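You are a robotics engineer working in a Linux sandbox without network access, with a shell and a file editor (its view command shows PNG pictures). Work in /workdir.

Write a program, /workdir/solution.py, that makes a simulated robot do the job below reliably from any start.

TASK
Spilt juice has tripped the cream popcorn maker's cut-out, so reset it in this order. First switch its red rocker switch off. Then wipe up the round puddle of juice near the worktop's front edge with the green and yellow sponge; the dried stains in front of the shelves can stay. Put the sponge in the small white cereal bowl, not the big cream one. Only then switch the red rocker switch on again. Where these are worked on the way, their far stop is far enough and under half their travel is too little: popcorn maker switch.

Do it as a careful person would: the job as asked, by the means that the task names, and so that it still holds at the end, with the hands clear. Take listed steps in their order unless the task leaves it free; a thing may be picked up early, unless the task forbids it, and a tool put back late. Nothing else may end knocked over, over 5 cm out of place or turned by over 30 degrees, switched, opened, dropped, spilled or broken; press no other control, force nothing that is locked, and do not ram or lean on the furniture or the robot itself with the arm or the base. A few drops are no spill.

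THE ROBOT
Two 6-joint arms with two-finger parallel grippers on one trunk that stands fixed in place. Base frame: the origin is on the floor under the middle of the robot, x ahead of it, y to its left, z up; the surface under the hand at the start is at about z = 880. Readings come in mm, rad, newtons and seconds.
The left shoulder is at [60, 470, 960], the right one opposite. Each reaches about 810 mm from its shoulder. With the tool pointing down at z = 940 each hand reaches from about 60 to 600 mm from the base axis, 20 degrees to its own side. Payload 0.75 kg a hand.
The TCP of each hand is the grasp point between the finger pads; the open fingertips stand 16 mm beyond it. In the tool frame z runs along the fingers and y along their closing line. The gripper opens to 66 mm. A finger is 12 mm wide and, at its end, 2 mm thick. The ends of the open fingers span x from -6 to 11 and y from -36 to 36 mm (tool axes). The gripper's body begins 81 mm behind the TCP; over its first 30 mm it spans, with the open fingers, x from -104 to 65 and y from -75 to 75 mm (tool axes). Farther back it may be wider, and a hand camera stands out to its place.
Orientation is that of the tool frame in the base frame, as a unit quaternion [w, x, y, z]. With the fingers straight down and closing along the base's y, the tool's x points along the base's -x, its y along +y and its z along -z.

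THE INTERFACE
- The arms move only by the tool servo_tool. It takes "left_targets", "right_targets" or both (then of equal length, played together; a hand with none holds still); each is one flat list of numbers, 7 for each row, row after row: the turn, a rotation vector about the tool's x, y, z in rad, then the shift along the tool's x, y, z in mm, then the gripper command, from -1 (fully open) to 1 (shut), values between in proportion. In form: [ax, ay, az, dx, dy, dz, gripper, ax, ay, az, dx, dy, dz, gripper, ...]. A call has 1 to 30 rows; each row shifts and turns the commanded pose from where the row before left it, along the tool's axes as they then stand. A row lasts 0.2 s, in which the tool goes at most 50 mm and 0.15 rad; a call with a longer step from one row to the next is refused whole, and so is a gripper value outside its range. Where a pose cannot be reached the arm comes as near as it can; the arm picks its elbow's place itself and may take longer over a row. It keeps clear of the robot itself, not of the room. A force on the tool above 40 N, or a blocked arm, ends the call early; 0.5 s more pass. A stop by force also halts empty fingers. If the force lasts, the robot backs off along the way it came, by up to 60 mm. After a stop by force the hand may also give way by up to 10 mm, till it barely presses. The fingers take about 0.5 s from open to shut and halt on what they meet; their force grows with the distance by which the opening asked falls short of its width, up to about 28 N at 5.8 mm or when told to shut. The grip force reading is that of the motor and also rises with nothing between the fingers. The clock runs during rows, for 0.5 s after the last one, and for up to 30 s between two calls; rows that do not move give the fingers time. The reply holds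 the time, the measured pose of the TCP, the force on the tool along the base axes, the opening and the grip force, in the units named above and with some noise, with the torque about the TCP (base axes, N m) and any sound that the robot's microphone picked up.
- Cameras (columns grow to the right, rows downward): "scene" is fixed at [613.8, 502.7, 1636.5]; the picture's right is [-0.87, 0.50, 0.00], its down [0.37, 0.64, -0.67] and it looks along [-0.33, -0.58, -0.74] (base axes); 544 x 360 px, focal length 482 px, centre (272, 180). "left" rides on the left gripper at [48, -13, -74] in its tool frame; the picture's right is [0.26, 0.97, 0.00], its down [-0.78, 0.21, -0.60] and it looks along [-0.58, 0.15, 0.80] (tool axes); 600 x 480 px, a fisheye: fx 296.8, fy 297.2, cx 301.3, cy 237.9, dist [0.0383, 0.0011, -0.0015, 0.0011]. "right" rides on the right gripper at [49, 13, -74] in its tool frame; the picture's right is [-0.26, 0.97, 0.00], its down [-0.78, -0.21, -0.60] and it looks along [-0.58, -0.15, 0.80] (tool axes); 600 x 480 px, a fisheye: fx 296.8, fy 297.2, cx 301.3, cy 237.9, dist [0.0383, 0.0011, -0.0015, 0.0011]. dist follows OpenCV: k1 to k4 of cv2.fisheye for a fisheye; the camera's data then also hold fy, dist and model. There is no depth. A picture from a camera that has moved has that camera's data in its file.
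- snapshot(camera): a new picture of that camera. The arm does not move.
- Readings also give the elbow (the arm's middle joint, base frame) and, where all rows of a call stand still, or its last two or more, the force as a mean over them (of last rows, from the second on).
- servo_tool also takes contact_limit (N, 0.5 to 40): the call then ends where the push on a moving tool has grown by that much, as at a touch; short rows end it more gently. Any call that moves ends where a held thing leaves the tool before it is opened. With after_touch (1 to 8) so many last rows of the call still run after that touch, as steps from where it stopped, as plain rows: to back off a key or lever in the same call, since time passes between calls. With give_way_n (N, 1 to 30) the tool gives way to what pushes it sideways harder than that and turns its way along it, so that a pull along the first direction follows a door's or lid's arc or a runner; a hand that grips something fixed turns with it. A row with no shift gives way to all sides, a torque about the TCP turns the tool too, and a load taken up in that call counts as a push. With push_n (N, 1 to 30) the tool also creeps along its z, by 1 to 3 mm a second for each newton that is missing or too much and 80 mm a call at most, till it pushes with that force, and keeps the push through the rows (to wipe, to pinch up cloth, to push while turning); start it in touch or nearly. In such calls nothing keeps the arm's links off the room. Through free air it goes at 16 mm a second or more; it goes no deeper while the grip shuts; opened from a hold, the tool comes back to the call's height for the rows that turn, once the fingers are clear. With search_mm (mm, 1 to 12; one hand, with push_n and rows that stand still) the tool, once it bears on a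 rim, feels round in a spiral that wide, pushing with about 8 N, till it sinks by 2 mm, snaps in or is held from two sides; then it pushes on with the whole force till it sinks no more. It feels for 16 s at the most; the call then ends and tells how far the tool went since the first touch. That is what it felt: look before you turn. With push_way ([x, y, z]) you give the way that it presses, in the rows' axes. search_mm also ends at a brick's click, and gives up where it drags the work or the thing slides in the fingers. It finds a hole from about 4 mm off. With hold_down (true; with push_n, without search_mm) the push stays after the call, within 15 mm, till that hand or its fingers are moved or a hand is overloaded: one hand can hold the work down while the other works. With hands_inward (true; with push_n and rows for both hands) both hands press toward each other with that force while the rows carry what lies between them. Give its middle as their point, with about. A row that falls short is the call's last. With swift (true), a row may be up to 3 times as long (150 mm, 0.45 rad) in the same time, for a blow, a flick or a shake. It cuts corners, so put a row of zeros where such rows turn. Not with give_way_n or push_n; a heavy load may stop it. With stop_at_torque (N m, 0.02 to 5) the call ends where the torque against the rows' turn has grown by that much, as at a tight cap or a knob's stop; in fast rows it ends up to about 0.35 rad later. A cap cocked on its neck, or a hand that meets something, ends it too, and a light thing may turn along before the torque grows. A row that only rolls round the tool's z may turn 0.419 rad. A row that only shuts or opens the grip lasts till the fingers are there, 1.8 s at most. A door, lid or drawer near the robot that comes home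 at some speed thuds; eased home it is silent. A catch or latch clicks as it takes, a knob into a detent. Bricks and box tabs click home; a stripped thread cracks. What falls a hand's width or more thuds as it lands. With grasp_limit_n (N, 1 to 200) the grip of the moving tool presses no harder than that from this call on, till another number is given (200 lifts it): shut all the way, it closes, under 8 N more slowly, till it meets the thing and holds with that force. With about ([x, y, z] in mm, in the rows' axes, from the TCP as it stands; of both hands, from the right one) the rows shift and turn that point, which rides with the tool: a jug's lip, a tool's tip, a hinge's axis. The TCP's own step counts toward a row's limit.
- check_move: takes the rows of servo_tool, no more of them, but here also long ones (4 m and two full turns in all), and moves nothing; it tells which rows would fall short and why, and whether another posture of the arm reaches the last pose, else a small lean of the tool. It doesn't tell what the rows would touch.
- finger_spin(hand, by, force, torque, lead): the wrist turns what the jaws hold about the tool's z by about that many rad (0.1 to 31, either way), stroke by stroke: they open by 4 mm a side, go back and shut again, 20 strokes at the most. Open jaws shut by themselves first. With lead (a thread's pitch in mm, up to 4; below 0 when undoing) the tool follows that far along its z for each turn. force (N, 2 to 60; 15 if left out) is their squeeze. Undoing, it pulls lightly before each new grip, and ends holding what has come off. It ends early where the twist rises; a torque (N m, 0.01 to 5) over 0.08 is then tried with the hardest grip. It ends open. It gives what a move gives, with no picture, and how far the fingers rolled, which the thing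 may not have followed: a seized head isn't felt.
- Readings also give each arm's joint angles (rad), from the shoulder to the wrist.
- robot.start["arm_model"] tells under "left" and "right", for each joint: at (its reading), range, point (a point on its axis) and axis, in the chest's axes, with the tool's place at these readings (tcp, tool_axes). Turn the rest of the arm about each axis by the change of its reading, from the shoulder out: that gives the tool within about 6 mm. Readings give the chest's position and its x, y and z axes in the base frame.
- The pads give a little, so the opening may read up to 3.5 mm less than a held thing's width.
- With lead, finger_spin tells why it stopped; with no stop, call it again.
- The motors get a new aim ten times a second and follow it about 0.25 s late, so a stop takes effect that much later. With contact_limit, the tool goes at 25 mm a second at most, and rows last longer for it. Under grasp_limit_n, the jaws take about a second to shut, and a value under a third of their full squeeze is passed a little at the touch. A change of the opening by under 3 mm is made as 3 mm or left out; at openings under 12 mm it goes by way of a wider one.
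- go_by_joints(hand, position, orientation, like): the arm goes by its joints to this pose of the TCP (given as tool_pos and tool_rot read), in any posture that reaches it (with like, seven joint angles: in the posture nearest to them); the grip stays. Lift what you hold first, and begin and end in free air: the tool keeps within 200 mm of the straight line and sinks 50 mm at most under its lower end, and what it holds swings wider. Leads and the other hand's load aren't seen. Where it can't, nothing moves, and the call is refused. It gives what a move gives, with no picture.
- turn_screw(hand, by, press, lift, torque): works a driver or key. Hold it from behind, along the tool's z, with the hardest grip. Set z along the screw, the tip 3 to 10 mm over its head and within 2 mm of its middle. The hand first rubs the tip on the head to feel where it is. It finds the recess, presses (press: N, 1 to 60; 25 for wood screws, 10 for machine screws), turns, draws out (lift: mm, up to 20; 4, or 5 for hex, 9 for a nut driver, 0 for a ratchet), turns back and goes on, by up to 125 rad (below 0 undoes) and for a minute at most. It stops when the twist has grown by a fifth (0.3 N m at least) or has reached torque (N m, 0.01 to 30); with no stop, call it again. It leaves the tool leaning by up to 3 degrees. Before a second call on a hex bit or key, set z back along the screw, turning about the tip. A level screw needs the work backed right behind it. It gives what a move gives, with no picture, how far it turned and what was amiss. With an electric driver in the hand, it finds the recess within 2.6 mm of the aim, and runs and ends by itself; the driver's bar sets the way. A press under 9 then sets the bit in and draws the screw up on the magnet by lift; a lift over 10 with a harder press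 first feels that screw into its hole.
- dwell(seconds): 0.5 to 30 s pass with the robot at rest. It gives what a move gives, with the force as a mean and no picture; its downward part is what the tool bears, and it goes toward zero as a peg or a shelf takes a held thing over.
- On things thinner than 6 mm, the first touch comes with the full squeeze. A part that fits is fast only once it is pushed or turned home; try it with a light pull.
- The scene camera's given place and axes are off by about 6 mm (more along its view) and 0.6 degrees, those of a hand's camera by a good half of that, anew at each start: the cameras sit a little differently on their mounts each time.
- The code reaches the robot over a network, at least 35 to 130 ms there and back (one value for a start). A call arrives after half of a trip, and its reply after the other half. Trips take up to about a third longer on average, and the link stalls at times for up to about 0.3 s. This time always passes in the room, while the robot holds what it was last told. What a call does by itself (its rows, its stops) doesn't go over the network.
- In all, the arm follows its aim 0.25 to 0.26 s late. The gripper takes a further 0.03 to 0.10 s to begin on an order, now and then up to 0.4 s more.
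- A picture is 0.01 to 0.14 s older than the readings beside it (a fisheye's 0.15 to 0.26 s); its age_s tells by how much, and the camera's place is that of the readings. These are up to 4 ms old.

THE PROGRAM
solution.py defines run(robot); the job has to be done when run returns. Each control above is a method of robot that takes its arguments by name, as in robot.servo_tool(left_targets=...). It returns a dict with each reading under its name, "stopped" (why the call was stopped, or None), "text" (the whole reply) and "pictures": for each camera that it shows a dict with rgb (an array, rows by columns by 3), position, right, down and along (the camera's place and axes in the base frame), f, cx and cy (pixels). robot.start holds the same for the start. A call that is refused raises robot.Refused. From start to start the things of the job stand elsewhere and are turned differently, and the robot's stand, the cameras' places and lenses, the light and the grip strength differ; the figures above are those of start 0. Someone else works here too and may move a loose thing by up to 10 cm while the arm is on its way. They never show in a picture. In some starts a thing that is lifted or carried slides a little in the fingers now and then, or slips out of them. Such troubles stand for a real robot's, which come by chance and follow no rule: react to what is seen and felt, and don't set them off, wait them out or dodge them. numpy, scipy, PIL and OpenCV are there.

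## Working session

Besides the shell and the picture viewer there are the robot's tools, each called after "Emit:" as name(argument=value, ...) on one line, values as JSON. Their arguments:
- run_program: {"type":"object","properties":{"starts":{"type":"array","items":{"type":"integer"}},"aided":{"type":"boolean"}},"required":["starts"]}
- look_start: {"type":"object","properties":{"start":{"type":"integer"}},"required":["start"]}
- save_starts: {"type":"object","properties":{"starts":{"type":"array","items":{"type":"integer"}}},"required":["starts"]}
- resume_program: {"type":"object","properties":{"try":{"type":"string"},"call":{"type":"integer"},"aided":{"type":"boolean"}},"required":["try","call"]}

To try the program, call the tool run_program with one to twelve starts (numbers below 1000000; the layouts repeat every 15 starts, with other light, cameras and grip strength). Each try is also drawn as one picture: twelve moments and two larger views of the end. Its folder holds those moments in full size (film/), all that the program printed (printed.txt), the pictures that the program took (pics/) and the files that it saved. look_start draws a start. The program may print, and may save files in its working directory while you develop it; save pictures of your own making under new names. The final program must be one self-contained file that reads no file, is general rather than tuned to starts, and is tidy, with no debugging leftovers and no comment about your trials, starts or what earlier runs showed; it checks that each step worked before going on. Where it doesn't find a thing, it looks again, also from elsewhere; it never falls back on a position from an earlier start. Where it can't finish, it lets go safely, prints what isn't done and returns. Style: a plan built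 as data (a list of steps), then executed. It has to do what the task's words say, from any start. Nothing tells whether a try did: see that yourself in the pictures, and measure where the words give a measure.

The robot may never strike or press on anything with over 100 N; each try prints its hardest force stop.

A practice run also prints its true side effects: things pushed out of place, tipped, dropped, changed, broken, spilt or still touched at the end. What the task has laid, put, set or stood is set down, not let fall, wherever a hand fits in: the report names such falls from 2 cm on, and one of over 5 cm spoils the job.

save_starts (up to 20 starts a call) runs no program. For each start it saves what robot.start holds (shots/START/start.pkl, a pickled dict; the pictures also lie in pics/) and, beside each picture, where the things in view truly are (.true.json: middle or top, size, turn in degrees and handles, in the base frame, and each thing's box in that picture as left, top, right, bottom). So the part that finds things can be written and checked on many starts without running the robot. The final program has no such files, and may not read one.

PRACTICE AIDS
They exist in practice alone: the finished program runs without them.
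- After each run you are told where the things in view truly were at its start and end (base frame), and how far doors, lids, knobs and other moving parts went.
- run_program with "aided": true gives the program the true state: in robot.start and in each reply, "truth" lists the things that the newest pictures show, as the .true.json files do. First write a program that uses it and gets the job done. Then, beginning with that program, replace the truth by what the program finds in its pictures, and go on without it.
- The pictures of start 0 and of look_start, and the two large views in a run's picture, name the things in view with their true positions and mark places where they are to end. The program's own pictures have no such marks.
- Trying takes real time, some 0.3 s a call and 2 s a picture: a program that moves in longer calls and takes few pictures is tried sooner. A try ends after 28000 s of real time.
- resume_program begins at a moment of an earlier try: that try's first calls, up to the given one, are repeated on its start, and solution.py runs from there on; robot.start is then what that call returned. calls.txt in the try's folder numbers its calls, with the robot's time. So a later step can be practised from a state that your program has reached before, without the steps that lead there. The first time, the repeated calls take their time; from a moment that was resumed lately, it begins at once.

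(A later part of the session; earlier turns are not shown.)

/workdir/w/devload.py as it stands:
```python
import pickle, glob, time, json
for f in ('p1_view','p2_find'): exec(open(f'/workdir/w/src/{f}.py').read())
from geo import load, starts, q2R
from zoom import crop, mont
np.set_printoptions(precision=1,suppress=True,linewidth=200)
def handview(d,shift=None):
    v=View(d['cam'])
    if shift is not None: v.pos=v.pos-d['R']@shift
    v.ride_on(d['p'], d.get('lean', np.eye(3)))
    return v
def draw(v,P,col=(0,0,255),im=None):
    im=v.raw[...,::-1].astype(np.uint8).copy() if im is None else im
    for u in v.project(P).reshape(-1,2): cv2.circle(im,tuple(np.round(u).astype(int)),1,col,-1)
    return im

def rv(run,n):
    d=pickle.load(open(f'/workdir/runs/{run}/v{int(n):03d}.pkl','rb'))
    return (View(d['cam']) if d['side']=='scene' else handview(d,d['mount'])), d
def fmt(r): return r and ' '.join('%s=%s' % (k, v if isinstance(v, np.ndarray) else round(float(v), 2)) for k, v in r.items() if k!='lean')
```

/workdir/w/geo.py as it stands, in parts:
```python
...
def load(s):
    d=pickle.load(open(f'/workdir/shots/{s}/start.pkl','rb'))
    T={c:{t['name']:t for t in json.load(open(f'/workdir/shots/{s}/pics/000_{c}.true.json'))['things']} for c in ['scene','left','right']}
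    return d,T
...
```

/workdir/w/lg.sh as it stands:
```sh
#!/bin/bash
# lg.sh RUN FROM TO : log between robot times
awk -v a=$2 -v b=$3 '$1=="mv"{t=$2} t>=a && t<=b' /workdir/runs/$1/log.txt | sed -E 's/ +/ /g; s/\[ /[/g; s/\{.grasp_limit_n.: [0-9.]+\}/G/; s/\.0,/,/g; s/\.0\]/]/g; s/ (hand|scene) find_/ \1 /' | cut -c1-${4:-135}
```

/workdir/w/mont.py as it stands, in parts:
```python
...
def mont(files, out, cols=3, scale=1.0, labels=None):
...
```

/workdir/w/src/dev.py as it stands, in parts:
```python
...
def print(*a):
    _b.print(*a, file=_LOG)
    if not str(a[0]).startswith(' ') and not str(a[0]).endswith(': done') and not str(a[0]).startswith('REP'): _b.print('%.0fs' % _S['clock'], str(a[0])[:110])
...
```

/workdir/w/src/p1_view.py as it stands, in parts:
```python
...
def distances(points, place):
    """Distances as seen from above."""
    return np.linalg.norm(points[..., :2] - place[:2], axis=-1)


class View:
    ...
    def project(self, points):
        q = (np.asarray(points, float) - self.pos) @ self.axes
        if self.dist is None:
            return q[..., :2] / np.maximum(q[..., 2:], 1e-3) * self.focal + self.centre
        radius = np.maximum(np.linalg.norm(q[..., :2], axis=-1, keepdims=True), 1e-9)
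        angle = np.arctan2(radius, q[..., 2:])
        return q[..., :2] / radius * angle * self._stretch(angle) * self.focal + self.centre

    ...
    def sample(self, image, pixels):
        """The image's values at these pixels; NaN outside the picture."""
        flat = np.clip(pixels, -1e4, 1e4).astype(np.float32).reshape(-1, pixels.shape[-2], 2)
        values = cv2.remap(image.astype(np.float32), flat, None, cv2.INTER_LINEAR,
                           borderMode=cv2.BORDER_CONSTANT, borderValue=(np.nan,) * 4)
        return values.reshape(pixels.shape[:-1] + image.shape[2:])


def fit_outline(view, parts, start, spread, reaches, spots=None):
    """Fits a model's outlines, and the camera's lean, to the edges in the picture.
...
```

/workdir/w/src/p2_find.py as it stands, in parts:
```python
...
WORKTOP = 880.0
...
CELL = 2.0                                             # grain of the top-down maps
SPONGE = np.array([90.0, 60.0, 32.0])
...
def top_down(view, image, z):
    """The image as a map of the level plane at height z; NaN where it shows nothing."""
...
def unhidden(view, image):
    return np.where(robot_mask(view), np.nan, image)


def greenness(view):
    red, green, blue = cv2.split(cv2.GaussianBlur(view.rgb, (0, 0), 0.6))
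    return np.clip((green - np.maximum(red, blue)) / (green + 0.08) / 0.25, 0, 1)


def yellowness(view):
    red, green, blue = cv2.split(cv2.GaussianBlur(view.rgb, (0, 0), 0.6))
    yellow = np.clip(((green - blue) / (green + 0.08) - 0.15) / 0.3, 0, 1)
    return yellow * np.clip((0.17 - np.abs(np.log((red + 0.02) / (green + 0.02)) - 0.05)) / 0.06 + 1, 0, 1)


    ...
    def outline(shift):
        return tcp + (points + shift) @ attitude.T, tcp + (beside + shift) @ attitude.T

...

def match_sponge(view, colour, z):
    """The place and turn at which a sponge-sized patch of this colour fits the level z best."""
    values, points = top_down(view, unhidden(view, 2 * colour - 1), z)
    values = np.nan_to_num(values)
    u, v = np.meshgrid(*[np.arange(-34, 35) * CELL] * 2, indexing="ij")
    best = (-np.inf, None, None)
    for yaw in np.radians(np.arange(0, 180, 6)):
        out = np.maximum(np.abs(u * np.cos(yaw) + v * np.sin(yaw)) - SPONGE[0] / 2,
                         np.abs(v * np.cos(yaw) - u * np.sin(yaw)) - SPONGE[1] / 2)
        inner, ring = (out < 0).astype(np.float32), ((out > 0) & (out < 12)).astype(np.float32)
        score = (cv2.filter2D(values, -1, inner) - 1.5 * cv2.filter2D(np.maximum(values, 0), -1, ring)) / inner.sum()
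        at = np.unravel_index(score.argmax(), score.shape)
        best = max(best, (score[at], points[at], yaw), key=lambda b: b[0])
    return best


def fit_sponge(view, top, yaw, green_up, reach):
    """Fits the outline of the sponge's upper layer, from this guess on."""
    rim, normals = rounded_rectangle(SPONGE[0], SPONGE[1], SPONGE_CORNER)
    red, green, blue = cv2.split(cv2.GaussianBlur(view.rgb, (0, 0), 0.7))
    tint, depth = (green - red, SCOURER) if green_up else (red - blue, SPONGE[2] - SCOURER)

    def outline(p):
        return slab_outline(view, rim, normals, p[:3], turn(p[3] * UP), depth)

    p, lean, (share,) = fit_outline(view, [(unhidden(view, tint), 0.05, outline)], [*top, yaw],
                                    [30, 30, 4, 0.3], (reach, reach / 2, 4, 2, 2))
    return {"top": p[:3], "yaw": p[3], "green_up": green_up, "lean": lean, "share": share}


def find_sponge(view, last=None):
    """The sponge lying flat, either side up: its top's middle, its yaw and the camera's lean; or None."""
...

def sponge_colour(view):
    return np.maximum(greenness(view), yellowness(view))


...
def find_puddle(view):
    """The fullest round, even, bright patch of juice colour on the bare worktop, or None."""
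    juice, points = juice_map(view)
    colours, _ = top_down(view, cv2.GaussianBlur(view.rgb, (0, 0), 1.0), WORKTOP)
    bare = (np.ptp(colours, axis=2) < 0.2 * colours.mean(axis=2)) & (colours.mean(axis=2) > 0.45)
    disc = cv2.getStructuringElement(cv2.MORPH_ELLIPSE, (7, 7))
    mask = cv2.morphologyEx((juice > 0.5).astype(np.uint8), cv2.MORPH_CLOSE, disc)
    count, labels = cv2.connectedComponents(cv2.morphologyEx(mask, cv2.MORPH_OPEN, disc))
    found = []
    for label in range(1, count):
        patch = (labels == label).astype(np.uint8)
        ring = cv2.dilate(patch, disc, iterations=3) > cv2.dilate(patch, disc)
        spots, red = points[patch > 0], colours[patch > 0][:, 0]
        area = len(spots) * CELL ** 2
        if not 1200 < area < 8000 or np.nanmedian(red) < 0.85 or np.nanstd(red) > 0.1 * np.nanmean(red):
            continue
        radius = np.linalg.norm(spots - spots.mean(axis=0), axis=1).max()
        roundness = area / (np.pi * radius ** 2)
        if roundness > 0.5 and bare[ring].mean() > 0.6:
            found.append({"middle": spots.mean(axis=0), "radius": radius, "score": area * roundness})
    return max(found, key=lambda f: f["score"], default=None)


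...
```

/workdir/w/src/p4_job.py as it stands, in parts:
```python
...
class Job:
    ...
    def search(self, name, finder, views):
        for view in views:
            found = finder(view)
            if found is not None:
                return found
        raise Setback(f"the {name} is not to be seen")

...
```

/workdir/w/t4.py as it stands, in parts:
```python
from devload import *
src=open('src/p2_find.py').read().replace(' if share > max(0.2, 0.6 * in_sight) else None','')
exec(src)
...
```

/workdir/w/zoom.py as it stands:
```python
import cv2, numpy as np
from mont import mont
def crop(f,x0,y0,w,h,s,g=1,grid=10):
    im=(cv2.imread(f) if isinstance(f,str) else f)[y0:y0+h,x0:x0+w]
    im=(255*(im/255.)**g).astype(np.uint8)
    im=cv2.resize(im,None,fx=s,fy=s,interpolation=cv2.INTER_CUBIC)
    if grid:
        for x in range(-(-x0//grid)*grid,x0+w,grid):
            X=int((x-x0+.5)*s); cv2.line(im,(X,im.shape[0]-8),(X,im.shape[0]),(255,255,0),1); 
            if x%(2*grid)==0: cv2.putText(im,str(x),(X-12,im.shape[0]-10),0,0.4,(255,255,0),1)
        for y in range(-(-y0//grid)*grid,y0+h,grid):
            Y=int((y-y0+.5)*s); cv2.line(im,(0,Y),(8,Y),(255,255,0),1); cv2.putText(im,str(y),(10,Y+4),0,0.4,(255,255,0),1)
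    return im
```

Emit:
run_program(starts=[21,25,26,27,29,32], aided=true)

```text
start 21: the program ran to its end; ended at 352 s after 217 calls; force stops 0; side effects: none; picture: runs/024_start21/film.png
truly, at the start (base frame, mm): popcorn maker switch middle [622.0, -160.0, 932.0], turned to 12.0 degrees (shut -12.0, open 12.0); sponge middle [504.0, -210.0, 896.0]; cereal bowl middle [382.0, 69.0, 914.0], turned 1.0 degrees; dispenser knob middle [468.0, -456.0, 1031.0], turned to -0.0 degrees (shut 0.0, open 360.0); cereal dispenser middle [530.0, -473.0, 1060.0], turned -105.0 degrees; jar lid middle [600.0, 270.0, 972.0], turned -80.0 degrees; popcorn maker hood middle [700.0, -119.0, 1117.0], turned -180.0 degrees; popping corn jar middle [600.0, 270.0, 927.0], turned -80.0 degrees
truly, at the end (base frame, mm): popcorn maker switch middle [622.0, -160.0, 932.0], turned to 12.0 degrees (shut -12.0, open 12.0); sponge middle [377.0, -41.0, 917.0]; cereal bowl middle [381.0, 83.0, 914.0], turned 0.0 degrees; dispenser knob middle [468.0, -456.0, 1031.0], turned to -0.0 degrees (shut 0.0, open 360.0); jar lid middle [600.0, 270.0, 972.0], turned -80.0 degrees; dispenser lid middle [520.0, -470.0, 1259.0], turned -105.0 degrees; cereal dispenser middle [530.0, -473.0, 1060.0], turned -105.0 degrees; popping corn jar middle [600.0, 270.0, 927.0], turned -80.0 degrees; popcorn maker hood middle [700.0, -119.0, 1117.0], turned -180.0 degrees; popcorn maker middle [698.0, -160.0, 971.0], turned -180.0 degrees
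truly, parts that move: popcorn maker switch turns from -12 (shut) to 12 (open) degrees: 12 at the start, 12 to 12 on the way, 12 at the end; dispenser knob turns from 0 (shut) to 360 (open) degrees: -0 at the start, -0 to -0 on the way, -0 at the end; top right pantry counter drawer slides from 0 (shut) to 705 (open) mm: 0 at the start, 0 to 0 on the way, 0 at the end
149s put the sponge in the cereal bowl: the sponge is no longer under the hand
177s put the sponge in the cereal bowl: the sponge is no longer under the hand
205s put the sponge in the cereal bowl: the sponge is no longer under the hand
232s put the sponge in the cereal bowl: the sponge is no longer under the hand
260s put the sponge in the cereal bowl: the sponge is no longer under the hand
288s put the sponge in the cereal bowl: the sponge is no longer under the hand
315s put the sponge in the cereal bowl: the sponge is no longer under the hand
343s put the sponge in the cereal bowl: the sponge is no longer under the hand
343s Not done: put the sponge in the cereal bowl

start 25: the program ran to its end; ended at 515 s after 363 calls; force stops 0; side effects: sponge was dropped, not set down; sponge was let fall 16 cm into its place; picture: runs/024_start25/film.png
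truly, at the start (base frame, mm): popcorn maker switch middle [572.0, -110.0, 932.0], turned to 12.0 degrees (shut -12.0, open 12.0); sponge middle [350.0, -223.0, 896.0]; cereal bowl middle [455.0, 138.0, 914.0], turned 35.0 degrees; dispenser knob middle [418.0, -406.0, 1031.0], turned to -0.0 degrees (shut 0.0, open 360.0); dispenser lid middle [470.0, -420.0, 1259.0], turned -105.0 degrees; cereal dispenser middle [480.0, -423.0, 1060.0], turned -105.0 degrees; popcorn maker hood middle [650.0, -69.0, 1117.0], turned -180.0 degrees; jar lid middle [550.0, 320.0, 972.0], turned -80.0 degrees; popcorn maker middle [648.0, -110.0, 971.0], turned -180.0 degrees; popping corn jar middle [550.0, 320.0, 927.0], turned -80.0 degrees
truly, at the end (base frame, mm): popcorn maker switch middle [572.0, -110.0, 932.0], turned to 12.0 degrees (shut -12.0, open 12.0); sponge middle [364.0, 203.0, 896.0]; cereal bowl middle [456.0, 136.0, 914.0], turned 34.0 degrees; dispenser knob middle [418.0, -406.0, 1031.0], turned to -0.0 degrees (shut 0.0, open 360.0); dispenser lid middle [470.0, -420.0, 1259.0], turned -105.0 degrees; cereal dispenser middle [480.0, -423.0, 1060.0], turned -105.0 degrees; jar lid middle [563.0, 330.0, 972.0], turned -77.0 degrees; popping corn jar middle [563.0, 330.0, 927.0], turned -77.0 degrees; popcorn maker hood middle [650.0, -69.0, 1117.0], turned -180.0 degrees; popcorn maker middle [648.0, -110.0, 971.0], turned -180.0 degrees
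truly, parts that move: popcorn maker switch turns from -12 (shut) to 12 (open) degrees: 12 at the start, 12 to 12 on the way, 12 at the end; dispenser knob turns from 0 (shut) to 360 (open) degrees: -0 at the start, -0 to -0 on the way, -0 at the end; dial turns from 0 (shut) to 355 (open) degrees: 0 at the start, 0 to 0 on the way, 0 at the end
162s put the sponge in the cereal bowl: the sponge slipped out of the fingers
221s put the sponge in the cereal bowl: a finger has caught on the sponge
264s put the sponge in the cereal bowl: the sponge is no longer under the hand
308s put the sponge in the cereal bowl: the sponge is no longer under the hand
353s put the sponge in the cereal bowl: the sponge is no longer under the hand
420s put the sponge in the cereal bowl: the sponge slipped out of the fingers
488s put the sponge in the cereal bowl: the sponge slipped out of the fingers
512s put the sponge in the cereal bowl: the sponge is no longer under the hand
512s Not done: put the sponge in the cereal bowl

start 26: the program ran to its end; ended at 348 s after 230 calls; force stops 1, the hardest at 40 N; side effects: dispenser was pushed out of place; tea towel was pushed out of place; sponge was dropped, not set down; sponge was let fall 6 cm into its place; picture: runs/024_start26/film.png
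truly, at the start (base frame, mm): popcorn maker switch middle [572.0, -60.0, 932.0], turned to 12.0 degrees (shut -12.0, open 12.0); sponge middle [384.0, -108.0, 896.0]; cereal bowl middle [346.0, 246.0, 914.0], turned 123.0 degrees; dispenser knob middle [418.0, -356.0, 1031.0], turned to -0.0 degrees (shut 0.0, open 360.0); dispenser lid middle [470.0, -370.0, 1259.0], turned -105.0 degrees; cereal dispenser middle [480.0, -373.0, 1060.0], turned -105.0 degrees; jar lid middle [550.0, 370.0, 972.0], turned -80.0 degrees; popcorn maker hood middle [650.0, -19.0, 1117.0], turned 180.0 degrees; popping corn jar middle [550.0, 370.0, 927.0], turned -80.0 degrees
truly, at the end (base frame, mm): popcorn maker switch middle [572.0, -60.0, 932.0], turned to 12.0 degrees (shut -12.0, open 12.0); sponge middle [342.0, 217.0, 933.0]; cereal bowl middle [346.0, 246.0, 914.0], turned 123.0 degrees; jar lid middle [550.0, 370.0, 972.0], turned -80.0 degrees; popping corn jar middle [550.0, 370.0, 927.0], turned -80.0 degrees; dispenser knob middle [611.0, -422.0, 1031.0], turned to -59.1 degrees (shut 0.0, open 360.0); popcorn maker hood middle [650.0, -19.0, 1117.0], turned 180.0 degrees; popcorn maker middle [648.0, -60.0, 971.0], turned 180.0 degrees; dispenser lid middle [664.0, -427.0, 1259.0], turned -95.0 degrees
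truly, parts that move: popcorn maker switch turns from -12 (shut) to 12 (open) degrees: 12 at the start, 12 to 12 on the way, 12 at the end; dispenser knob turns from 0 (shut) to 360 (open) degrees: -0 at the start, -59.1 to -0 on the way, -59.1 at the end; dial turns from 0 (shut) to 355 (open) degrees: 0 at the start, 0 to 0 on the way, 0 at the end; top right pantry counter drawer slides from 0 (shut) to 705 (open) mm: 0 at the start, 0 to 0 on the way, 0 at the end; second right pantry counter drawer slides from 0 (shut) to 705 (open) mm: 0 at the start, 0 to 0 on the way, 0 at the end
31s wipe up the puddle: the sponge is no longer under the hand
181s put the sponge in the cereal bowl: the sponge slipped out of the fingers
200s put the sponge in the cereal bowl: the right arm stopped in row 18 (right hand): the force on the tool passed 
225s put the sponge in the cereal bowl: the sponge is no longer under the hand
289s put the sponge in the cereal bowl: the sponge slipped out of the fingers

start 27: the program ran to its end; ended at 390 s after 241 calls; force stops 0; side effects: sponge was dropped, not set down; sponge was let fall 7 cm into its place; picture: runs/024_start27/film.png
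truly, at the start (base frame, mm): popcorn maker switch middle [572.0, -110.0, 932.0], turned to 12.0 degrees (shut -12.0, open 12.0); sponge middle [297.0, -146.0, 896.0]; cereal bowl middle [548.0, 160.0, 914.0], turned -80.0 degrees; dispenser knob middle [418.0, -406.0, 1031.0], turned to -0.0 degrees (shut 0.0, open 360.0); cereal dispenser middle [480.0, -423.0, 1060.0], turned -105.0 degrees; popcorn maker hood middle [650.0, -69.0, 1117.0], turned 180.0 degrees; jar lid middle [550.0, 320.0, 972.0], turned -80.0 degrees; popcorn maker middle [648.0, -110.0, 971.0], turned 180.0 degrees; popping corn jar middle [550.0, 320.0, 927.0], turned -80.0 degrees
truly, at the end (base frame, mm): popcorn maker switch middle [572.0, -110.0, 932.0], turned to 12.0 degrees (shut -12.0, open 12.0); sponge middle [467.0, 251.0, 917.0]; cereal bowl middle [548.0, 160.0, 914.0], turned -80.0 degrees; dispenser knob middle [418.0, -406.0, 1031.0], turned to -0.0 degrees (shut 0.0, open 360.0); dispenser lid middle [470.0, -420.0, 1259.0], turned -105.0 degrees; cereal dispenser middle [480.0, -423.0, 1060.0], turned -105.0 degrees; jar lid middle [550.0, 320.0, 972.0], turned -80.0 degrees; popping corn jar middle [550.0, 320.0, 927.0], turned -80.0 degrees; popcorn maker hood middle [650.0, -69.0, 1117.0], turned 180.0 degrees; popcorn maker middle [648.0, -110.0, 971.0], turned 180.0 degrees
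truly, parts that move: popcorn maker switch turns from -12 (shut) to 12 (open) degrees: 12 at the start, 12 to 12 on the way, 12 at the end; dispenser knob turns from 0 (shut) to 360 (open) degrees: -0 at the start, -0 to -0 on the way, -0 at the end; dial turns from 0 (shut) to 355 (open) degrees: 0 at the start, 0 to 0 on the way, 0 at the end
162s put the sponge in the cereal bowl: the sponge slipped out of the fingers
224s put the sponge in the cereal bowl: the sponge slipped out of the fingers
248s put the sponge in the cereal bowl: the sponge is no longer under the hand
274s put the sponge in the cereal bowl: the sponge is no longer under the hand
301s put the sponge in the cereal bowl: the sponge is no longer under the hand
328s put the sponge in the cereal bowl: the sponge is no longer under the hand
354s put the sponge in the cereal bowl: the sponge is no longer under the hand
380s put the sponge in the cereal bowl: the sponge is no longer under the hand
380s Not done: put the sponge in the cereal bowl

start 29: the program ran to its end; ended at 531 s after 352 calls; force stops 0; side effects: sponge was dropped, not set down; sponge was let fall 9 cm into its place; picture: runs/024_start29/film.png
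truly, at the start (base frame, mm): popcorn maker switch middle [572.0, -160.0, 932.0], turned to 12.0 degrees (shut -12.0, open 12.0); sponge middle [274.0, -213.0, 896.0]; cereal bowl middle [468.0, 124.0, 914.0], turned -110.0 degrees; dispenser knob middle [418.0, -456.0, 1031.0], turned to -0.0 degrees (shut 0.0, open 360.0); cereal dispenser middle [480.0, -473.0, 1060.0], turned -105.0 degrees; popcorn maker hood middle [650.0, -119.0, 1117.0], turned 180.0 degrees; jar lid middle [550.0, 270.0, 972.0], turned -80.0 degrees; popping corn jar middle [550.0, 270.0, 927.0], turned -80.0 degrees; popcorn maker middle [648.0, -160.0, 971.0], turned 180.0 degrees
truly, at the end (base frame, mm): popcorn maker switch middle [572.0, -160.0, 932.0], turned to 12.0 degrees (shut -12.0, open 12.0); sponge middle [461.0, 234.0, 896.0]; cereal bowl middle [468.0, 124.0, 914.0], turned -110.0 degrees; dispenser knob middle [418.0, -456.0, 1031.0], turned to -0.0 degrees (shut 0.0, open 360.0); jar lid middle [550.0, 270.0, 972.0], turned -80.0 degrees; cereal dispenser middle [480.0, -473.0, 1060.0], turned -105.0 degrees; popping corn jar middle [550.0, 270.0, 927.0], turned -80.0 degrees; popcorn maker hood middle [650.0, -119.0, 1117.0], turned 180.0 degrees; popcorn maker middle [648.0, -160.0, 971.0], turned 180.0 degrees
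truly, parts that move: popcorn maker switch turns from -12 (shut) to 12 (open) degrees: 12 at the start, 12 to 12 on the way, 12 at the end; dispenser knob turns from 0 (shut) to 360 (open) degrees: -0 at the start, -0 to -0 on the way, -0 at the end; right pantry counter cupboard door turns from 0 (shut) to 94 (open) degrees: 0 at the start, 0 to 0 on the way, 0 at the end; top right pantry counter drawer slides from 0 (shut) to 705 (open) mm: 0 at the start, 0 to 0 on the way, 0 at the end; dial turns from 0 (shut) to 355 (open) degrees: 0 at the start, 0 to 0 on the way, 0 at the end
163s put the sponge in the cereal bowl: the sponge slipped out of the fingers
214s put the sponge in the cereal bowl: the sponge slipped out of the fingers
286s put the sponge in the cereal bowl: the sponge slipped out of the fingers
416s put the sponge in the cereal bowl: the sponge slipped out of the fingers
440s put the sponge in the cereal bowl: the sponge is no longer under the hand
467s put the sponge in the cereal bowl: the sponge is no longer under the hand
494s put the sponge in the cereal bowl: the sponge is no longer under the hand
521s put the sponge in the cereal bowl: the sponge is no longer under the hand
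521s Not done: put the sponge in the cereal bowl

start 32: the program ran to its end; ended at 266 s after 164 calls; force stops 0; side effects: sponge was let fall 4 cm into its place; picture: runs/024_start32/film.png
truly, at the start (base frame, mm): popcorn maker switch middle [572.0, -10.0, 932.0], turned to 12.0 degrees (shut -12.0, open 12.0); sponge middle [273.0, -66.0, 896.0]; cereal bowl middle [538.0, 230.0, 914.0], turned -141.0 degrees; dispenser knob middle [417.0, -294.0, 1031.0], turned to -0.0 degrees (shut 0.0, open 360.0); cereal dispenser middle [477.0, -315.0, 1060.0], turned -109.0 degrees; popcorn maker hood middle [650.0, 31.0, 1117.0], turned 180.0 degrees; popcorn maker middle [648.0, -10.0, 971.0], turned 180.0 degrees
truly, at the end (base frame, mm): popcorn maker switch middle [572.0, -10.0, 932.0], turned to 12.0 degrees (shut -12.0, open 12.0); sponge middle [509.0, 220.0, 933.0]; cereal bowl middle [538.0, 230.0, 914.0], turned -141.0 degrees; dispenser knob middle [417.0, -294.0, 1031.0], turned to -0.0 degrees (shut 0.0, open 360.0); dispenser lid middle [467.0, -312.0, 1259.0], turned -109.0 degrees; cereal dispenser middle [477.0, -315.0, 1060.0], turned -109.0 degrees; jar lid middle [550.0, 420.0, 972.0], turned -80.0 degrees; popping corn jar middle [550.0, 420.0, 927.0], turned -80.0 degrees; popcorn maker hood middle [650.0, 31.0, 1117.0], turned 180.0 degrees
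truly, parts that move: popcorn maker switch turns from -12 (shut) to 12 (open) degrees: 12 at the start, 12 to 12 on the way, 12 at the end; dispenser knob turns from 0 (shut) to 360 (open) degrees: -0 at the start, -0 to -0 on the way, -0 at the end; dial turns from 0 (shut) to 355 (open) degrees: 0 at the start, 0 to 0 on the way, 0 at the end
30s wipe up the puddle: the sponge is no longer under the hand
129s put the sponge in the cereal bowl: the sponge slipped out of the fingers
165s put the sponge in the cereal bowl: the sponge is no longer under the hand
201s put the sponge in the cereal bowl: the sponge is no longer under the hand
236s put the sponge in the cereal bowl: the sponge is no longer under the hand
```

```bash
cd /workdir/runs; for d in 024_start*; do echo "== $d"; grep -h "^REP" $d/log.txt | sed -E 's/^REP //; s/ +/ /g; s/\.0,/,/g; s/\.0\]/]/g; s/\[ /[/g' | cut -c1-130; done; cd ../w; ./lg.sh 024_start26 178 203 150
```

```text
== 024_start21
sponge belief off by [-62.1 -22.7 0. ]
bowl belief off by [61.5 72.5 0. ]
== 024_start25
sponge belief off by [-40.4 76.2 0. ]
bowl belief off by [70.9 61. 0. ]
slip 159s v038 at 119 from bowl 154 [500, 285, 915] 949.0 bowl [455, 138, 914]
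slip 417s v093 at 89 from bowl 155 [508, 282, 896] 912.0 bowl [456, 136, 914]
slip 485s v109 at 128 from bowl 114 [364, 203, 896] 912.0 bowl [456, 136, 914]
== 024_start26
sponge belief off by [93.2 -25.4 0. ]
bowl belief off by [10.9 -86.5 0. ]
slip 178s v039 at 81 from bowl 196 [235, 408, 896] 912.0 bowl [346, 246, 914]
slip 286s v062 at 61 from bowl 29 [342, 217, 933] 978.0 bowl [346, 246, 914]
== 024_start27
sponge belief off by [-90. -28.2 0. ]
bowl belief off by [66.4 -68.2 0. ]
slip 160s v038 at 87 from bowl 205 [424, 323, 896] 912.0 bowl [548, 160, 914]
slip 221s v052 at 106 from bowl 122 [467, 251, 917] 954.0 bowl [548, 160, 914]
== 024_start29
sponge belief off by [82.8 21.8 0. ]
bowl belief off by [77.6 -40. 0. ]
slip 160s v038 at 94 from bowl 132 [337, 142, 896] 912.0 bowl [468, 124, 914]
slip 282s v066 at 132 from bowl 113 [458, 11, 896] 912.0 bowl [468, 124, 914]
slip 413s v096 at 119 from bowl 110 [461, 234, 896] 912.0 bowl [468, 124, 914]
== 024_start32
sponge belief off by [83.1 -43.7 0. ]
bowl belief off by [-62.7 2.2 0. ]
slip 126s v029 at 65 from bowl 31 [509, 220, 933] 979.0 bowl [538, 230, 914]
 mv 181 l 9 [341.3 242.5 1013. ] F [-12.2 8. -6.8] gap 45.0 0.0 
put the sponge in the cereal bowl: the sponge slipped out of the fingers
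 > clear_hands 181s
 mv 182 r 6 [290. -241.4 1119.3] F [-3.4 -5.5 -5. ] gap 66.0 0.0 
 mv 184 l 3 [341.8 242.1 1013.4] F [-10. 9. -5.6] gap 66.0 0.1 G 
 mv 186 l 10 [289.5 240.2 1124.7] F [1.4 1.4 5.3] gap 66.0 0.0 
 v041 scene bowl [352.7 245.6 948.7] | true [346, 246, 914] 
 > sponge_is_in_bowl 186s
 mv 189 l 8 [284.9 297.3 1095.4] F [-1.7 0.3 4.3] gap 66.0 0.0 
 mv 192 l 8 [289.9 241.2 1115.8] F [-4.9 8. -9.5] gap 66.0 0.1 
 v042 hand bowl_near [343.5 244.9 949.2] | true [346, 246, 914] 
 v043 scene sponge top=[785.1 -362.7 910.6] yaw=88.4 green_up=1.0 lean=[0.1 0. ] share=0.48 | true [235, 408, 896] 912.0
 mv 195 l 6 [289.5 239.7 1119.6] F [-5.5 7. -6.6] gap 66.0 0.1 
 > pick_up 195s right 50
 mv 200 r 19 [610.2 -359.8 1061.5] F [24.3 -3. 12.8] gap 64.6 0.0 STOP in row 18 (right hand): the force on the tool passed its limit at 40 N (the rea
put the sponge in the cereal bowl: the right arm stopped in row 18 (right hand): the force on the tool passed its limit at 40 N (the readings are from
 > clear_hands 200s
```

```bash
cd /workdir/w; ./lg.sh 024_start21 82 152 130 | grep -v "^ mv .* l " | head -48; python3 - <<'EOF'
import sys; sys.path.insert(0,'/workdir/w')
from devload import *
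import re
ims=[];lab=[]
for r,t in (('024_start21',149),('024_start25',221),('024_start25',264),('024_start25',512),('024_start27',248),('024_start29',440),('024_start32',165),('024_start26',31)):
    L=open(f'/workdir/runs/{r}/log.txt').read().split('\n'); n=None
    for l in L:
        m=re.match(r'\s+mv (\d+)',l)
        if m and int(m.group(1))>t: break
        m=re.search(r'v(\d\d\d) hand find_sponge',l)
        if m: n=int(m.group(1))
    v,d=rv(r,n); ims.append(np.ascontiguousarray(d['cam']['rgb'][...,::-1])); lab.append(r[9:]+' v%d'%n)
mont(ims,'/tmp/a.png',4,0.55,lab)
EOF
```

```text
 mv 82 r 30 [445.3 -49.8 910.5] F [-10.2 -15.3 4.1] gap 45.9 4.2 {'push_n': 1} 
 mv 84 r 10 [430.6 -69.4 909.7] F [-9.9 -14. 4.3] gap 45.9 4.8 {'push_n': 1} 
 mv 86 r 8 [423.2 -64.7 937.8] F [-12.9 -13.1 -2.5] gap 45.6 4.1 
 mv 88 r 6 [425.5 -65.2 945.7] F [-12. -10.9 -2. ] gap 45.6 4.4 
 > carry 88s right [407.8 -215.9 880. ] 63
 v023 scene bowl None | true [382, 69, 914] 
 mv 92 r 10 [428.8 -62.7 1016.7] F [-14.5 -15.1 -7.1] gap 45.6 3.8 
 mv 95 r 13 [407.5 -215.2 1021.4] F [-5.6 -3.1 0.3] gap 45.6 4.4 
wipe up the puddle: done
REP bowl belief off by [61.5 72.5 0. ]
 > carry 104s right [433.6 138.5 947.5] 60
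 mv 108 r 19 [381.6 47.9 1014.6] F [-5.8 -8.4 0.5] gap 45.6 3.7 
 v025 hand bowl_near [374.9 81.6 948.2] | true [382, 69, 914] 
 > pass_over 109s right at_bowl
 > lay_down 109s right <lambda>
 v026 scene bowl None | true [382, 69, 914] 
 > carry 109s right [377.8 -30. 880. ] 120
 v027 scene bowl None | true [382, 69, 914] 
 mv 115 r 15 [376.9 -30.1 1016.6] F [-18.3 -19. -8.6] gap 45.6 3.3 
 > set_down 115s right [377.8 -30. 880. ]
 mv 118 r 13 [380.2 -31.3 947.3] F [-0.3 -1.4 5.9] gap 45.6 4.0 
 mv 120 r 6 [380.1 -32.2 940.3] F [0.9 -1.5 6. ] gap 45.6 4.5 
 mv 122 r 7 [378.7 -31.1 930.4] F [4. 1.4 9.1] gap 45.9 3.9 
 RELEASE level 880.0 tcp [377.3 -30.3 927.8] sag 5.1 [378, -34, 914] 955.0
 > let_go 123s right 880.0
 mv 125 r 3 [376.5 -30.4 925.5] F [3. 1.8 5.8] gap 65.8 1.2 G 
 mv 127 r 8 [376.1 -31.2 944.8] F [-12.2 -13.5 -1.8] gap 65.8 0.0 
 mv 131 r 8 [376.9 -29.6 968.8] F [-14.6 -14.8 -4.2] gap 65.8 0.1 
 RELEASED [377, -41, 917] 954.0
 mv 134 r 8 [376.8 -29.4 1030.5] F [-16.8 -15.7 -8.1] gap 65.8 0.0 
 mv 139 r 19 [289.1 -240.2 1123.2] F [-2.7 -2.3 0.8] gap 65.8 0.1 
 v031 scene sponge None | true [377, -41, 917] 954.0
 v032 hand sponge top=[424.4 -27.9 910.6] yaw=27.8 green_up=1.0 lean=[-0. 2.8] share=0.5 | true [377, -41, 917] 954.0
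 > pick_up 144s right 50
 mv 148 r 15 [392.6 -47.6 992.4] F [-3.7 -9.4 2.1] gap 65.8 0.1 
 v033 hand sponge None | true [377, -41, 917] 954.0
put the sponge in the cereal bowl: the sponge is no longer under the hand
 > clear_hands 149s
```

View /tmp/a.png

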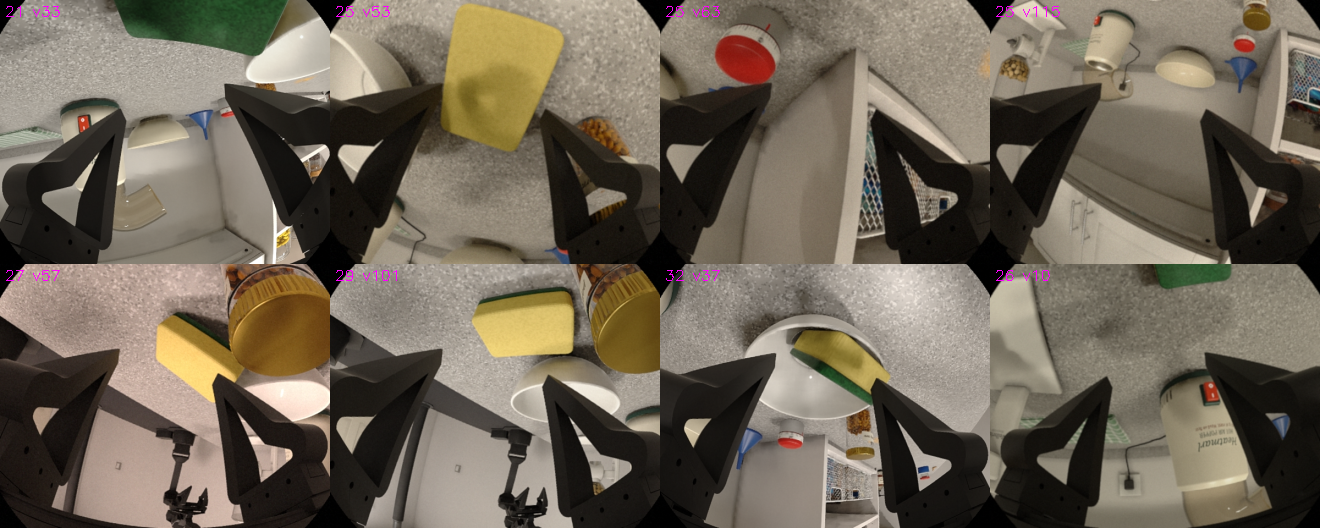

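```bash
cd /workdir/w; cat > t7.py <<'EOF'
from devload import *
import sys, os, re
from multiprocessing import Pool
def one(a):
    r,n=a
    v,d=rv(r,n); t=d['truth'].get('sponge')
    out=[]
    for green_up, colour in ((True, greenness(v)), (False, yellowness(v))):
        score, top, yaw = match_sponge(v, colour, WORKTOP + SPONGE[2])
        if score>0.1:
            f=fit_sponge(v, top, yaw, green_up, np.clip(3000 / np.linalg.norm(top - v.pos), 5, 30))
            e=distances(f['top'],np.array(t['centre'])) if t else -1
            out.append((r,n,d['side'],green_up,score,f['share'],e,t and t['top_z'],np.linalg.norm(top-v.pos),f['top']))
    return out
jobs=[]
for r in sorted(glob.glob('/workdir/runs/02[34]_start*')):
    L=open(r+'/log.txt').read()
    ns=set(int(x) for x in re.findall(r'v(\d\d\d) \w+ find_sponge',L))-set(int(x) for x in re.findall(r'v(\d\d\d) hand find_sponge.*\n\s+tip',L))
    for f in sorted(glob.glob(r+'/v*.pkl')):
        n=int(f[-7:-4]); d=pickle.load(open(f,'rb'))
        if n in ns or (d['side']!='scene' and d['p'][2]>1060): jobs.append((os.path.basename(r),n))
print(len(jobs))
R=sum(Pool(2).map(one,jobs),[])
pickle.dump(R,open('/tmp/t7.pkl','wb'))
EOF
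OMP_NUM_THREADS=1 timeout 560 python3 t7.py; python3 - <<'EOF'
import pickle, numpy as np
R=pickle.load(open('/tmp/t7.pkl','rb'))
np.set_printoptions(precision=2,suppress=True,linewidth=200)
for name,sel in (('scene',lambda x:x[2]=='scene'),('far',lambda x:x[2]!='scene' and x[8]>250),('near',lambda x:x[2]!='scene' and x[8]<=250)):
  for g in (True,False):
    for lab,f in (('flat',lambda x:x[6]<50 and x[7]<915),('odd',lambda x:x[6]<70 and x[7]>=915),('false',lambda x:x[6]>=70)):
        e=np.array([x[4:6] for x in R if sel(x) and x[3]==g and x[7] and f(x)])
        if len(e): print(name,'G' if g else 'Y',lab,len(e),'score',np.percentile(e[:,0],[0,10,50,90,100]),'share',np.percentile(e[:,1],[0,10,50,90,100]))
print([ (x[0][4:],x[1],x[2][0],x[3],round(x[4],2),round(x[5],2),int(x[6]),x[7]) for x in R if x[7] and (x[6]>=50 or x[7]>=915) and x[5]>0.68 and x[4]>0.25][:24])
EOF
```

```text
334
scene G flat 49 score [0.11 0.28 0.78 0.89 0.92] share [0.11 0.63 1.   1.   1.  ]
scene G odd 3 score [0.57 0.58 0.58 0.58 0.58] share [0.61 0.62 0.62 0.63 0.64]
scene G false 4 score [0.18 0.18 0.2  0.27 0.29] share [0.48 0.48 0.59 0.75 0.78]
scene Y flat 12 score [0.24 0.25 0.39 0.43 0.45] share [0.62 0.62 0.69 1.   1.  ]
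scene Y odd 7 score [0.33 0.37 0.4  0.4  0.4 ] share [0.65 0.65 0.66 0.74 0.85]
scene Y false 48 score [0.13 0.17 0.22 0.31 0.31] share [0.22 0.22 0.42 0.69 0.71]
far G flat 53 score [0.16 0.24 0.76 0.89 0.92] share [0.5  0.59 1.   1.   1.  ]
far G odd 14 score [0.13 0.28 0.5  0.52 0.58] share [0.31 0.44 0.48 0.52 0.54]
far Y flat 1 score [0.37 0.37 0.37 0.37 0.37] share [1. 1. 1. 1. 1.]
far Y odd 8 score [0.13 0.15 0.19 0.44 0.49] share [0.1  0.16 0.4  0.46 0.47]
far Y false 75 score [0.13 0.33 0.51 0.67 0.73] share [0.21 0.27 0.52 0.6  0.94]
near G flat 43 score [0.1  0.61 0.82 0.91 0.97] share [0.22 0.64 1.   1.   1.  ]
near G odd 2 score [0.45 0.46 0.48 0.51 0.51] share [0.5  0.5  0.51 0.52 0.52]
near G false 8 score [0.53 0.53 0.53 0.54 0.54] share [0.34 0.36 0.36 0.37 0.38]
near Y flat 7 score [0.4  0.42 0.48 0.64 0.66] share [0.77 0.77 0.95 1.   1.  ]
near Y odd 4 score [0.24 0.24 0.24 0.46 0.55] share [0.18 0.18 0.21 0.61 0.78]
near Y false 11 score [0.41 0.41 0.46 0.57 0.61] share [0.22 0.22 0.26 0.33 0.36]
[('start25', 42, 's', False, np.float32(0.33), 0.85, 3, 949.0), ('start25', 43, 'l', False, np.float32(0.55), 0.78, 5, 949.0), ('start25', 98, 'l', False, np.float32(0.25), 0.83, 368, 912.0), ('start25', 109, 'l', False, np.float32(0.49), 0.72, 434, 912.0), ('start26', 42, 'l', False, np.float32(0.67), 0.94, 534, 912.0)]
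```

```bash
cd /workdir/w; python3 - <<'EOF'
from devload import *
R=pickle.load(open('/tmp/t7.pkl','rb'))
S=[x for x in R if x[7] and x[6]>=70 and x[5]>0.7][:8]
T=[x for x in R if x[7] and x[6]<50 and x[7]<915 and x[5]<0.8 and x[4]>0.25 and (x[3] or x[0][-2:] in('25','29'))]
print(len(T)); T=T[::max(1,len(T)//8)][:8]
ims=[];lab=[]
for x in S+T:
    v,d=rv(x[0],x[1]); u=v.project(x[9][None])[0]; im=draw(v,x[9][None]); im=np.pad(im,((100,100),(100,100),(0,0)))
    u=np.clip(u,0,[v.raw.shape[1],v.raw.shape[0]]).astype(int); ims.append(np.ascontiguousarray(im[u[1]:u[1]+200,u[0]:u[0]+200])); lab.append('%s %d%s %s %.2f %.2f'%(x[0][9:],x[1],x[2][0],'G' if x[3] else 'Y',x[4],x[5]))
mont(ims,'/tmp/a.png',6,1.1,lab)
EOF
```

```text
24
```

View /tmp/a.png

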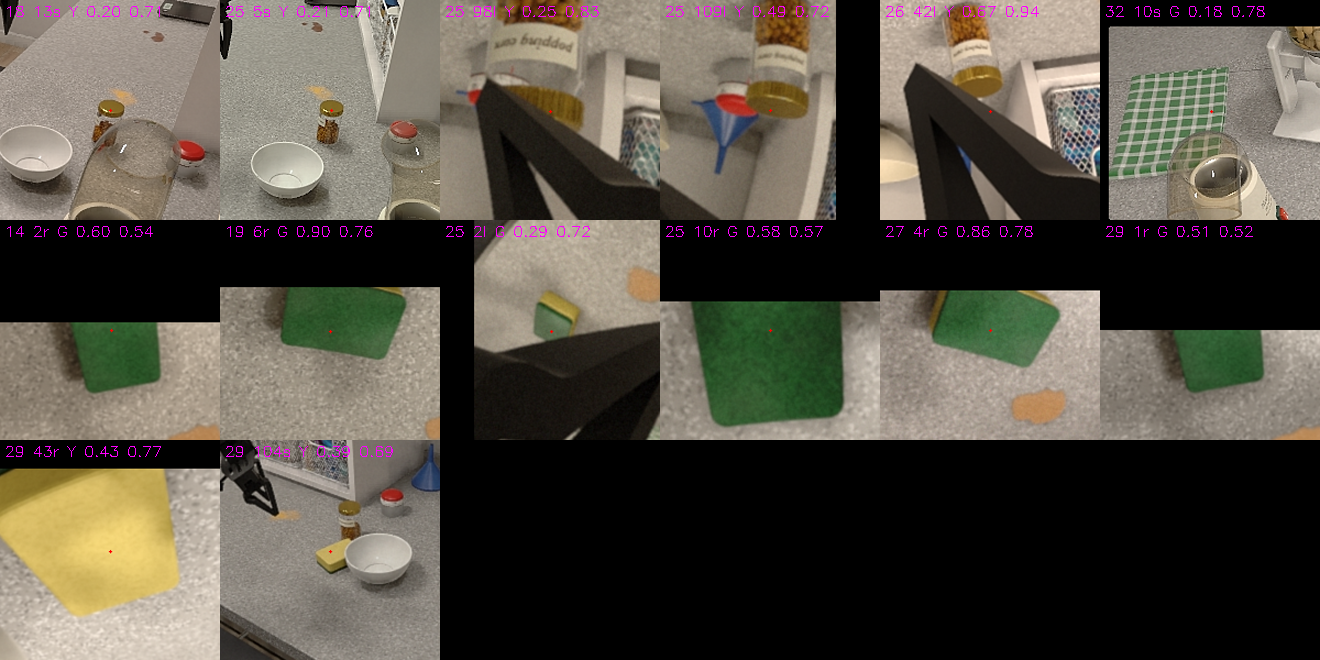

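```bash
cd /workdir/w; grep -hE -B1 "^ +tip" ../runs/02[234]_start*/log.txt | grep -oE "share=[0-9.]+" | cut -d= -f2 | sort -n | awk '{a[NR]=$1} END{print NR, a[1],a[2],a[3],a[5],a[10],a[int(NR/10)],a[int(NR/2)]}'
python3 - <<'EOF'
p='src/p2_find.py'; s=open(p).read()
def rep(a,b,n=1):
    global s
    assert s.count(a)==n,(a,s.count(a))
    s=s.replace(a,b)
def between(a,b,new):
    global s
    i=s.index(a); j=s.index(b,i); s=s[:i]+new+s[j:]
rep('''def match_sponge(view, colour, z):
    """The place and turn at which a sponge-sized patch of this colour fits the level z best."""
    values, points = top_down(view, unhidden(view, 2 * colour - 1), z)
''','''def patches(mask, grain):
    """The connected parts of a map, rid of gaps and specks of under `grain` cells."""
    disc = cv2.getStructuringElement(cv2.MORPH_ELLIPSE, (grain, grain))
    mask = cv2.morphologyEx(cv2.morphologyEx(mask.astype(np.uint8), cv2.MORPH_CLOSE, disc), cv2.MORPH_OPEN, disc)
    count, labels = cv2.connectedComponents(mask)
    return [labels == label for label in range(1, count)]


def widened(mask, mm):
    return cv2.distanceTransform((~mask).astype(np.uint8), cv2.DIST_L2, 3) * CELL <= mm


def spot_sponge(view):
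    """About where the sponge is, however it lies: a solid patch of its size that is green, or green and yellow; or None."""
    (green, points), (yellow, _) = (top_down(view, unhidden(view, colour(view)), WORKTOP + SPONGE[2])
                                    for colour in (greenness, yellowness))
    green, coloured = green > 0.7, (green > 0.7) | (yellow > 0.5)
    found = []
    for patch in patches(coloured, 3):
        patch &= widened(patch & green, 60)
        if not 2000 < patch.sum() * CELL ** 2 < 14000 or (patch & green).sum() * CELL ** 2 < 120:
            continue
        hull = cv2.contourArea(cv2.convexHull(np.argwhere(patch).astype(np.int32)))
        if (patch & coloured).sum() > 0.8 * hull:
            found.append(points[patch])
    return max(found, key=len).mean(axis=0) if found else None


def match_sponge(view, colour, near):
    """The place and turn at which a sponge's top fits this colour best, within a hand's length of `near`."""
    values, points = top_down(view, unhidden(view, 2 * colour - 1), WORKTOP + SPONGE[2])
''')
rep('''        at = np.unravel_index(score.argmax(), score.shape)
        best = max(best''','''        score[distances(points, near) > 130] = -np.inf
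        at = np.unravel_index(score.argmax(), score.shape)
        best = max(best''')
between('    p, lean, (share,) = fit_outline(view, [(unhidden(view, tint)','def sponge_colour','''    tint = unhidden(view, tint)
    p, lean, (share,) = fit_outline(view, [(tint, 0.05, outline)], [*top, yaw], [30, 30, 4, 0.3], (reach, reach / 2, 4, 2, 2))
    in_sight = np.isfinite(view.sample(tint, view.project(outline(p)[0]))).mean()
    return {"top": p[:3], "yaw": p[3], "green_up": green_up, "lean": lean, "share": share, "in_sight": in_sight}


def find_sponge(view, near):
    """The sponge lying flat near that place, either side up: its top's middle, its yaw and the camera's lean; or None."""
    for green_up, colour in ((True, greenness), (False, yellowness)):
        score, top, yaw = match_sponge(view, colour(view), near)
        if score > 0.25:
            found = fit_sponge(view, top, yaw, green_up, np.clip(3000 / np.linalg.norm(top - view.pos), 5, 30))
            if found["share"] > max(0.55, 0.87 * found["in_sight"]):
                return found
    return None


def follow_sponge(view, last):
    """The sponge as `find_sponge` gives it, when it was seen just before and the fingers may hide or dent it."""
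    found = fit_sponge(view, last["top"], last["yaw"], last["green_up"], 16)
    return found if found["share"] > 0.6 else find_sponge(view, last["top"])


''')
between('    disc = cv2.getStructuringElement(cv2.MORPH_ELLIPSE, (7, 7))\n    mask = cv2.morphologyEx((juice','        area = len(spots)','''    found = []
    for patch in patches(juice > 0.5, 7):
        ring = widened(patch, 18) & ~widened(patch, 6)
        spots, red = points[patch], colours[patch][:, 0]
''')
open(p,'w').write(s)
EOF
cat > t7.py <<'EOF'
from devload import *
import sys, os, re
from multiprocessing import Pool
def one(a):
    r,n=a
    v,d=rv(r,n); t=d['truth'].get('sponge')
    if not t or d.get('hold'): return []
    c=np.array(t['centre']); sp=spot_sponge(v); f=find_sponge(v,c)
    return [(r,n,d['side'],t['top_z'],None if sp is None else float(distances(sp,c)),f and (float(distances(f['top'],c)),f['share'],f['in_sight']),np.linalg.norm(c-v.pos),sp)]
jobs=sorted(set((x[0],x[1]) for x in pickle.load(open('/tmp/t7.pkl','rb'))))
R=sum(Pool(2).map(one,jobs),[])
pickle.dump(R,open('/tmp/t8.pkl','wb'))
for name,sel in (('scene',lambda x:x[2]=='scene'),('far',lambda x:x[2]!='scene' and x[6]>250),('near',lambda x:x[2]!='scene' and x[6]<=250)):
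    for lab,f in (('flat',lambda x:x[3]<915),('odd',lambda x:x[3]>=915)):
        e=[x for x in R if sel(x) and f(x)]
        if not e: continue
        sp=[x[4] for x in e if x[4] is not None]; ff=[x[5][0] for x in e if x[5]]
        print(name,lab,len(e),'spotted',len(sp),np.percentile(sp,[50,90,100]) if sp else '','fit',len(ff),np.percentile(ff,[50,90,100]) if ff else '')
print('bad spot',[(x[0][4:],x[1],x[2][0],int(x[4])) for x in R if x[4] and x[4]>55][:20])
print('odd fit',[(x[0][4:],x[1],x[2][0],x[3],np.round(x[5],2)) for x in R if x[5] and x[3]>=915][:10])
print('unspotted scene',[(x[0][4:],x[1]) for x in R if x[2]=='scene' and x[4] is None][:20])
print('unfit near',[(x[0][4:],x[1]) for x in R if x[2]!='scene' and x[6]<=250 and x[3]<915 and not x[5]][:20])
EOF
OMP_NUM_THREADS=1 timeout 560 python3 t7.py
```

```text
649 0.6 0.68 0.7 0.72 0.74 0.8 0.93
scene flat 70 spotted 36 [11.3 26.2 41.1] fit 48 [ 9.2 21.4 24.7]
scene odd 18 spotted 3 [11.1 11.2 11.2] fit 0 
far flat 80 spotted 55 [ 17.5  38.7 107.6] fit 54 [ 7.6 15.4 20.4]
far odd 38 spotted 32 [ 18.2  45.7 111.6] fit 0 
near flat 59 spotted 43 [ 7.4 14.2 20.2] fit 47 [ 5.   9.4 12.5]
near odd 32 spotted 19 [34.  68.1 68.6] fit 0 
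bad spot [('start14', 7, 'l', 107), ('start19', 7, 'l', 84), ('start21', 33, 'r', 68), ('start21', 39, 'r', 68), ('start21', 45, 'r', 67), ('start21', 51, 'r', 68), ('start21', 57, 'r', 66), ('start21', 63, 'r', 67), ('start21', 69, 'r', 67), ('start21', 75, 'r', 67), ('start26', 66, 'r', 111)]
odd fit []
unspotted scene [('start16', 15), ('start17', 3), ('start17', 20), ('start20', 14), ('start21', 3), ('start21', 32), ('start21', 47), ('start21', 62), ('start21', 77), ('start21', 90), ('start21', 104), ('start21', 117), ('start24', 15), ('start21', 5), ('start21', 11), ('start21', 31), ('start21', 37), ('start21', 43), ('start21', 49), ('start21', 55)]
unfit near [('start16', 16), ('start25', 112), ('start26', 10), ('start26', 42), ('start26', 45), ('start26', 51), ('start27', 41), ('start29', 101), ('start29', 105), ('start29', 109), ('start29', 113), ('start32', 12)]<string>:115: RuntimeWarning: overflow encountered in multiply
<string>:115: RuntimeWarning: overflow encountered in multiply
```

```bash
cd /workdir/w; python3 - <<'EOF' 2>/dev/null
from devload import *
ims=[];lab=[]
for r,n in (('023_start16',15),('023_start17',3),('023_start20',14),('023_start21',3),('023_start24',15),('024_start21',31),('023_start14',7),('024_start26',66),('023_start16',16)):
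    v,d=rv(r,n); c=np.array(d['truth']['sponge']['centre'])
    (g,p),(y,_)=(top_down(v,unhidden(v,f(v)),912) for f in (greenness,yellowness)); rgb,_=top_down(v,v.raw,912)
    i,j=np.unravel_index(distances(p,c).argmin(),g.shape)
    im=np.concatenate([np.nan_to_num(rgb)[...,::-1],255*np.nan_to_num(np.stack([0*g,g,y],-1))],2)
    im=np.pad(im,((60,60),(60,60),(0,0)))[i:i+120,j:j+120]
    ims.append(np.ascontiguousarray(np.concatenate([im[...,:3],im[...,3:]],1)).astype(np.uint8)); lab.append(r[9:]+' %d'%n)
mont(ims,'/tmp/a.png',3,1.7,lab)
EOF
```

```text
(no output)
```

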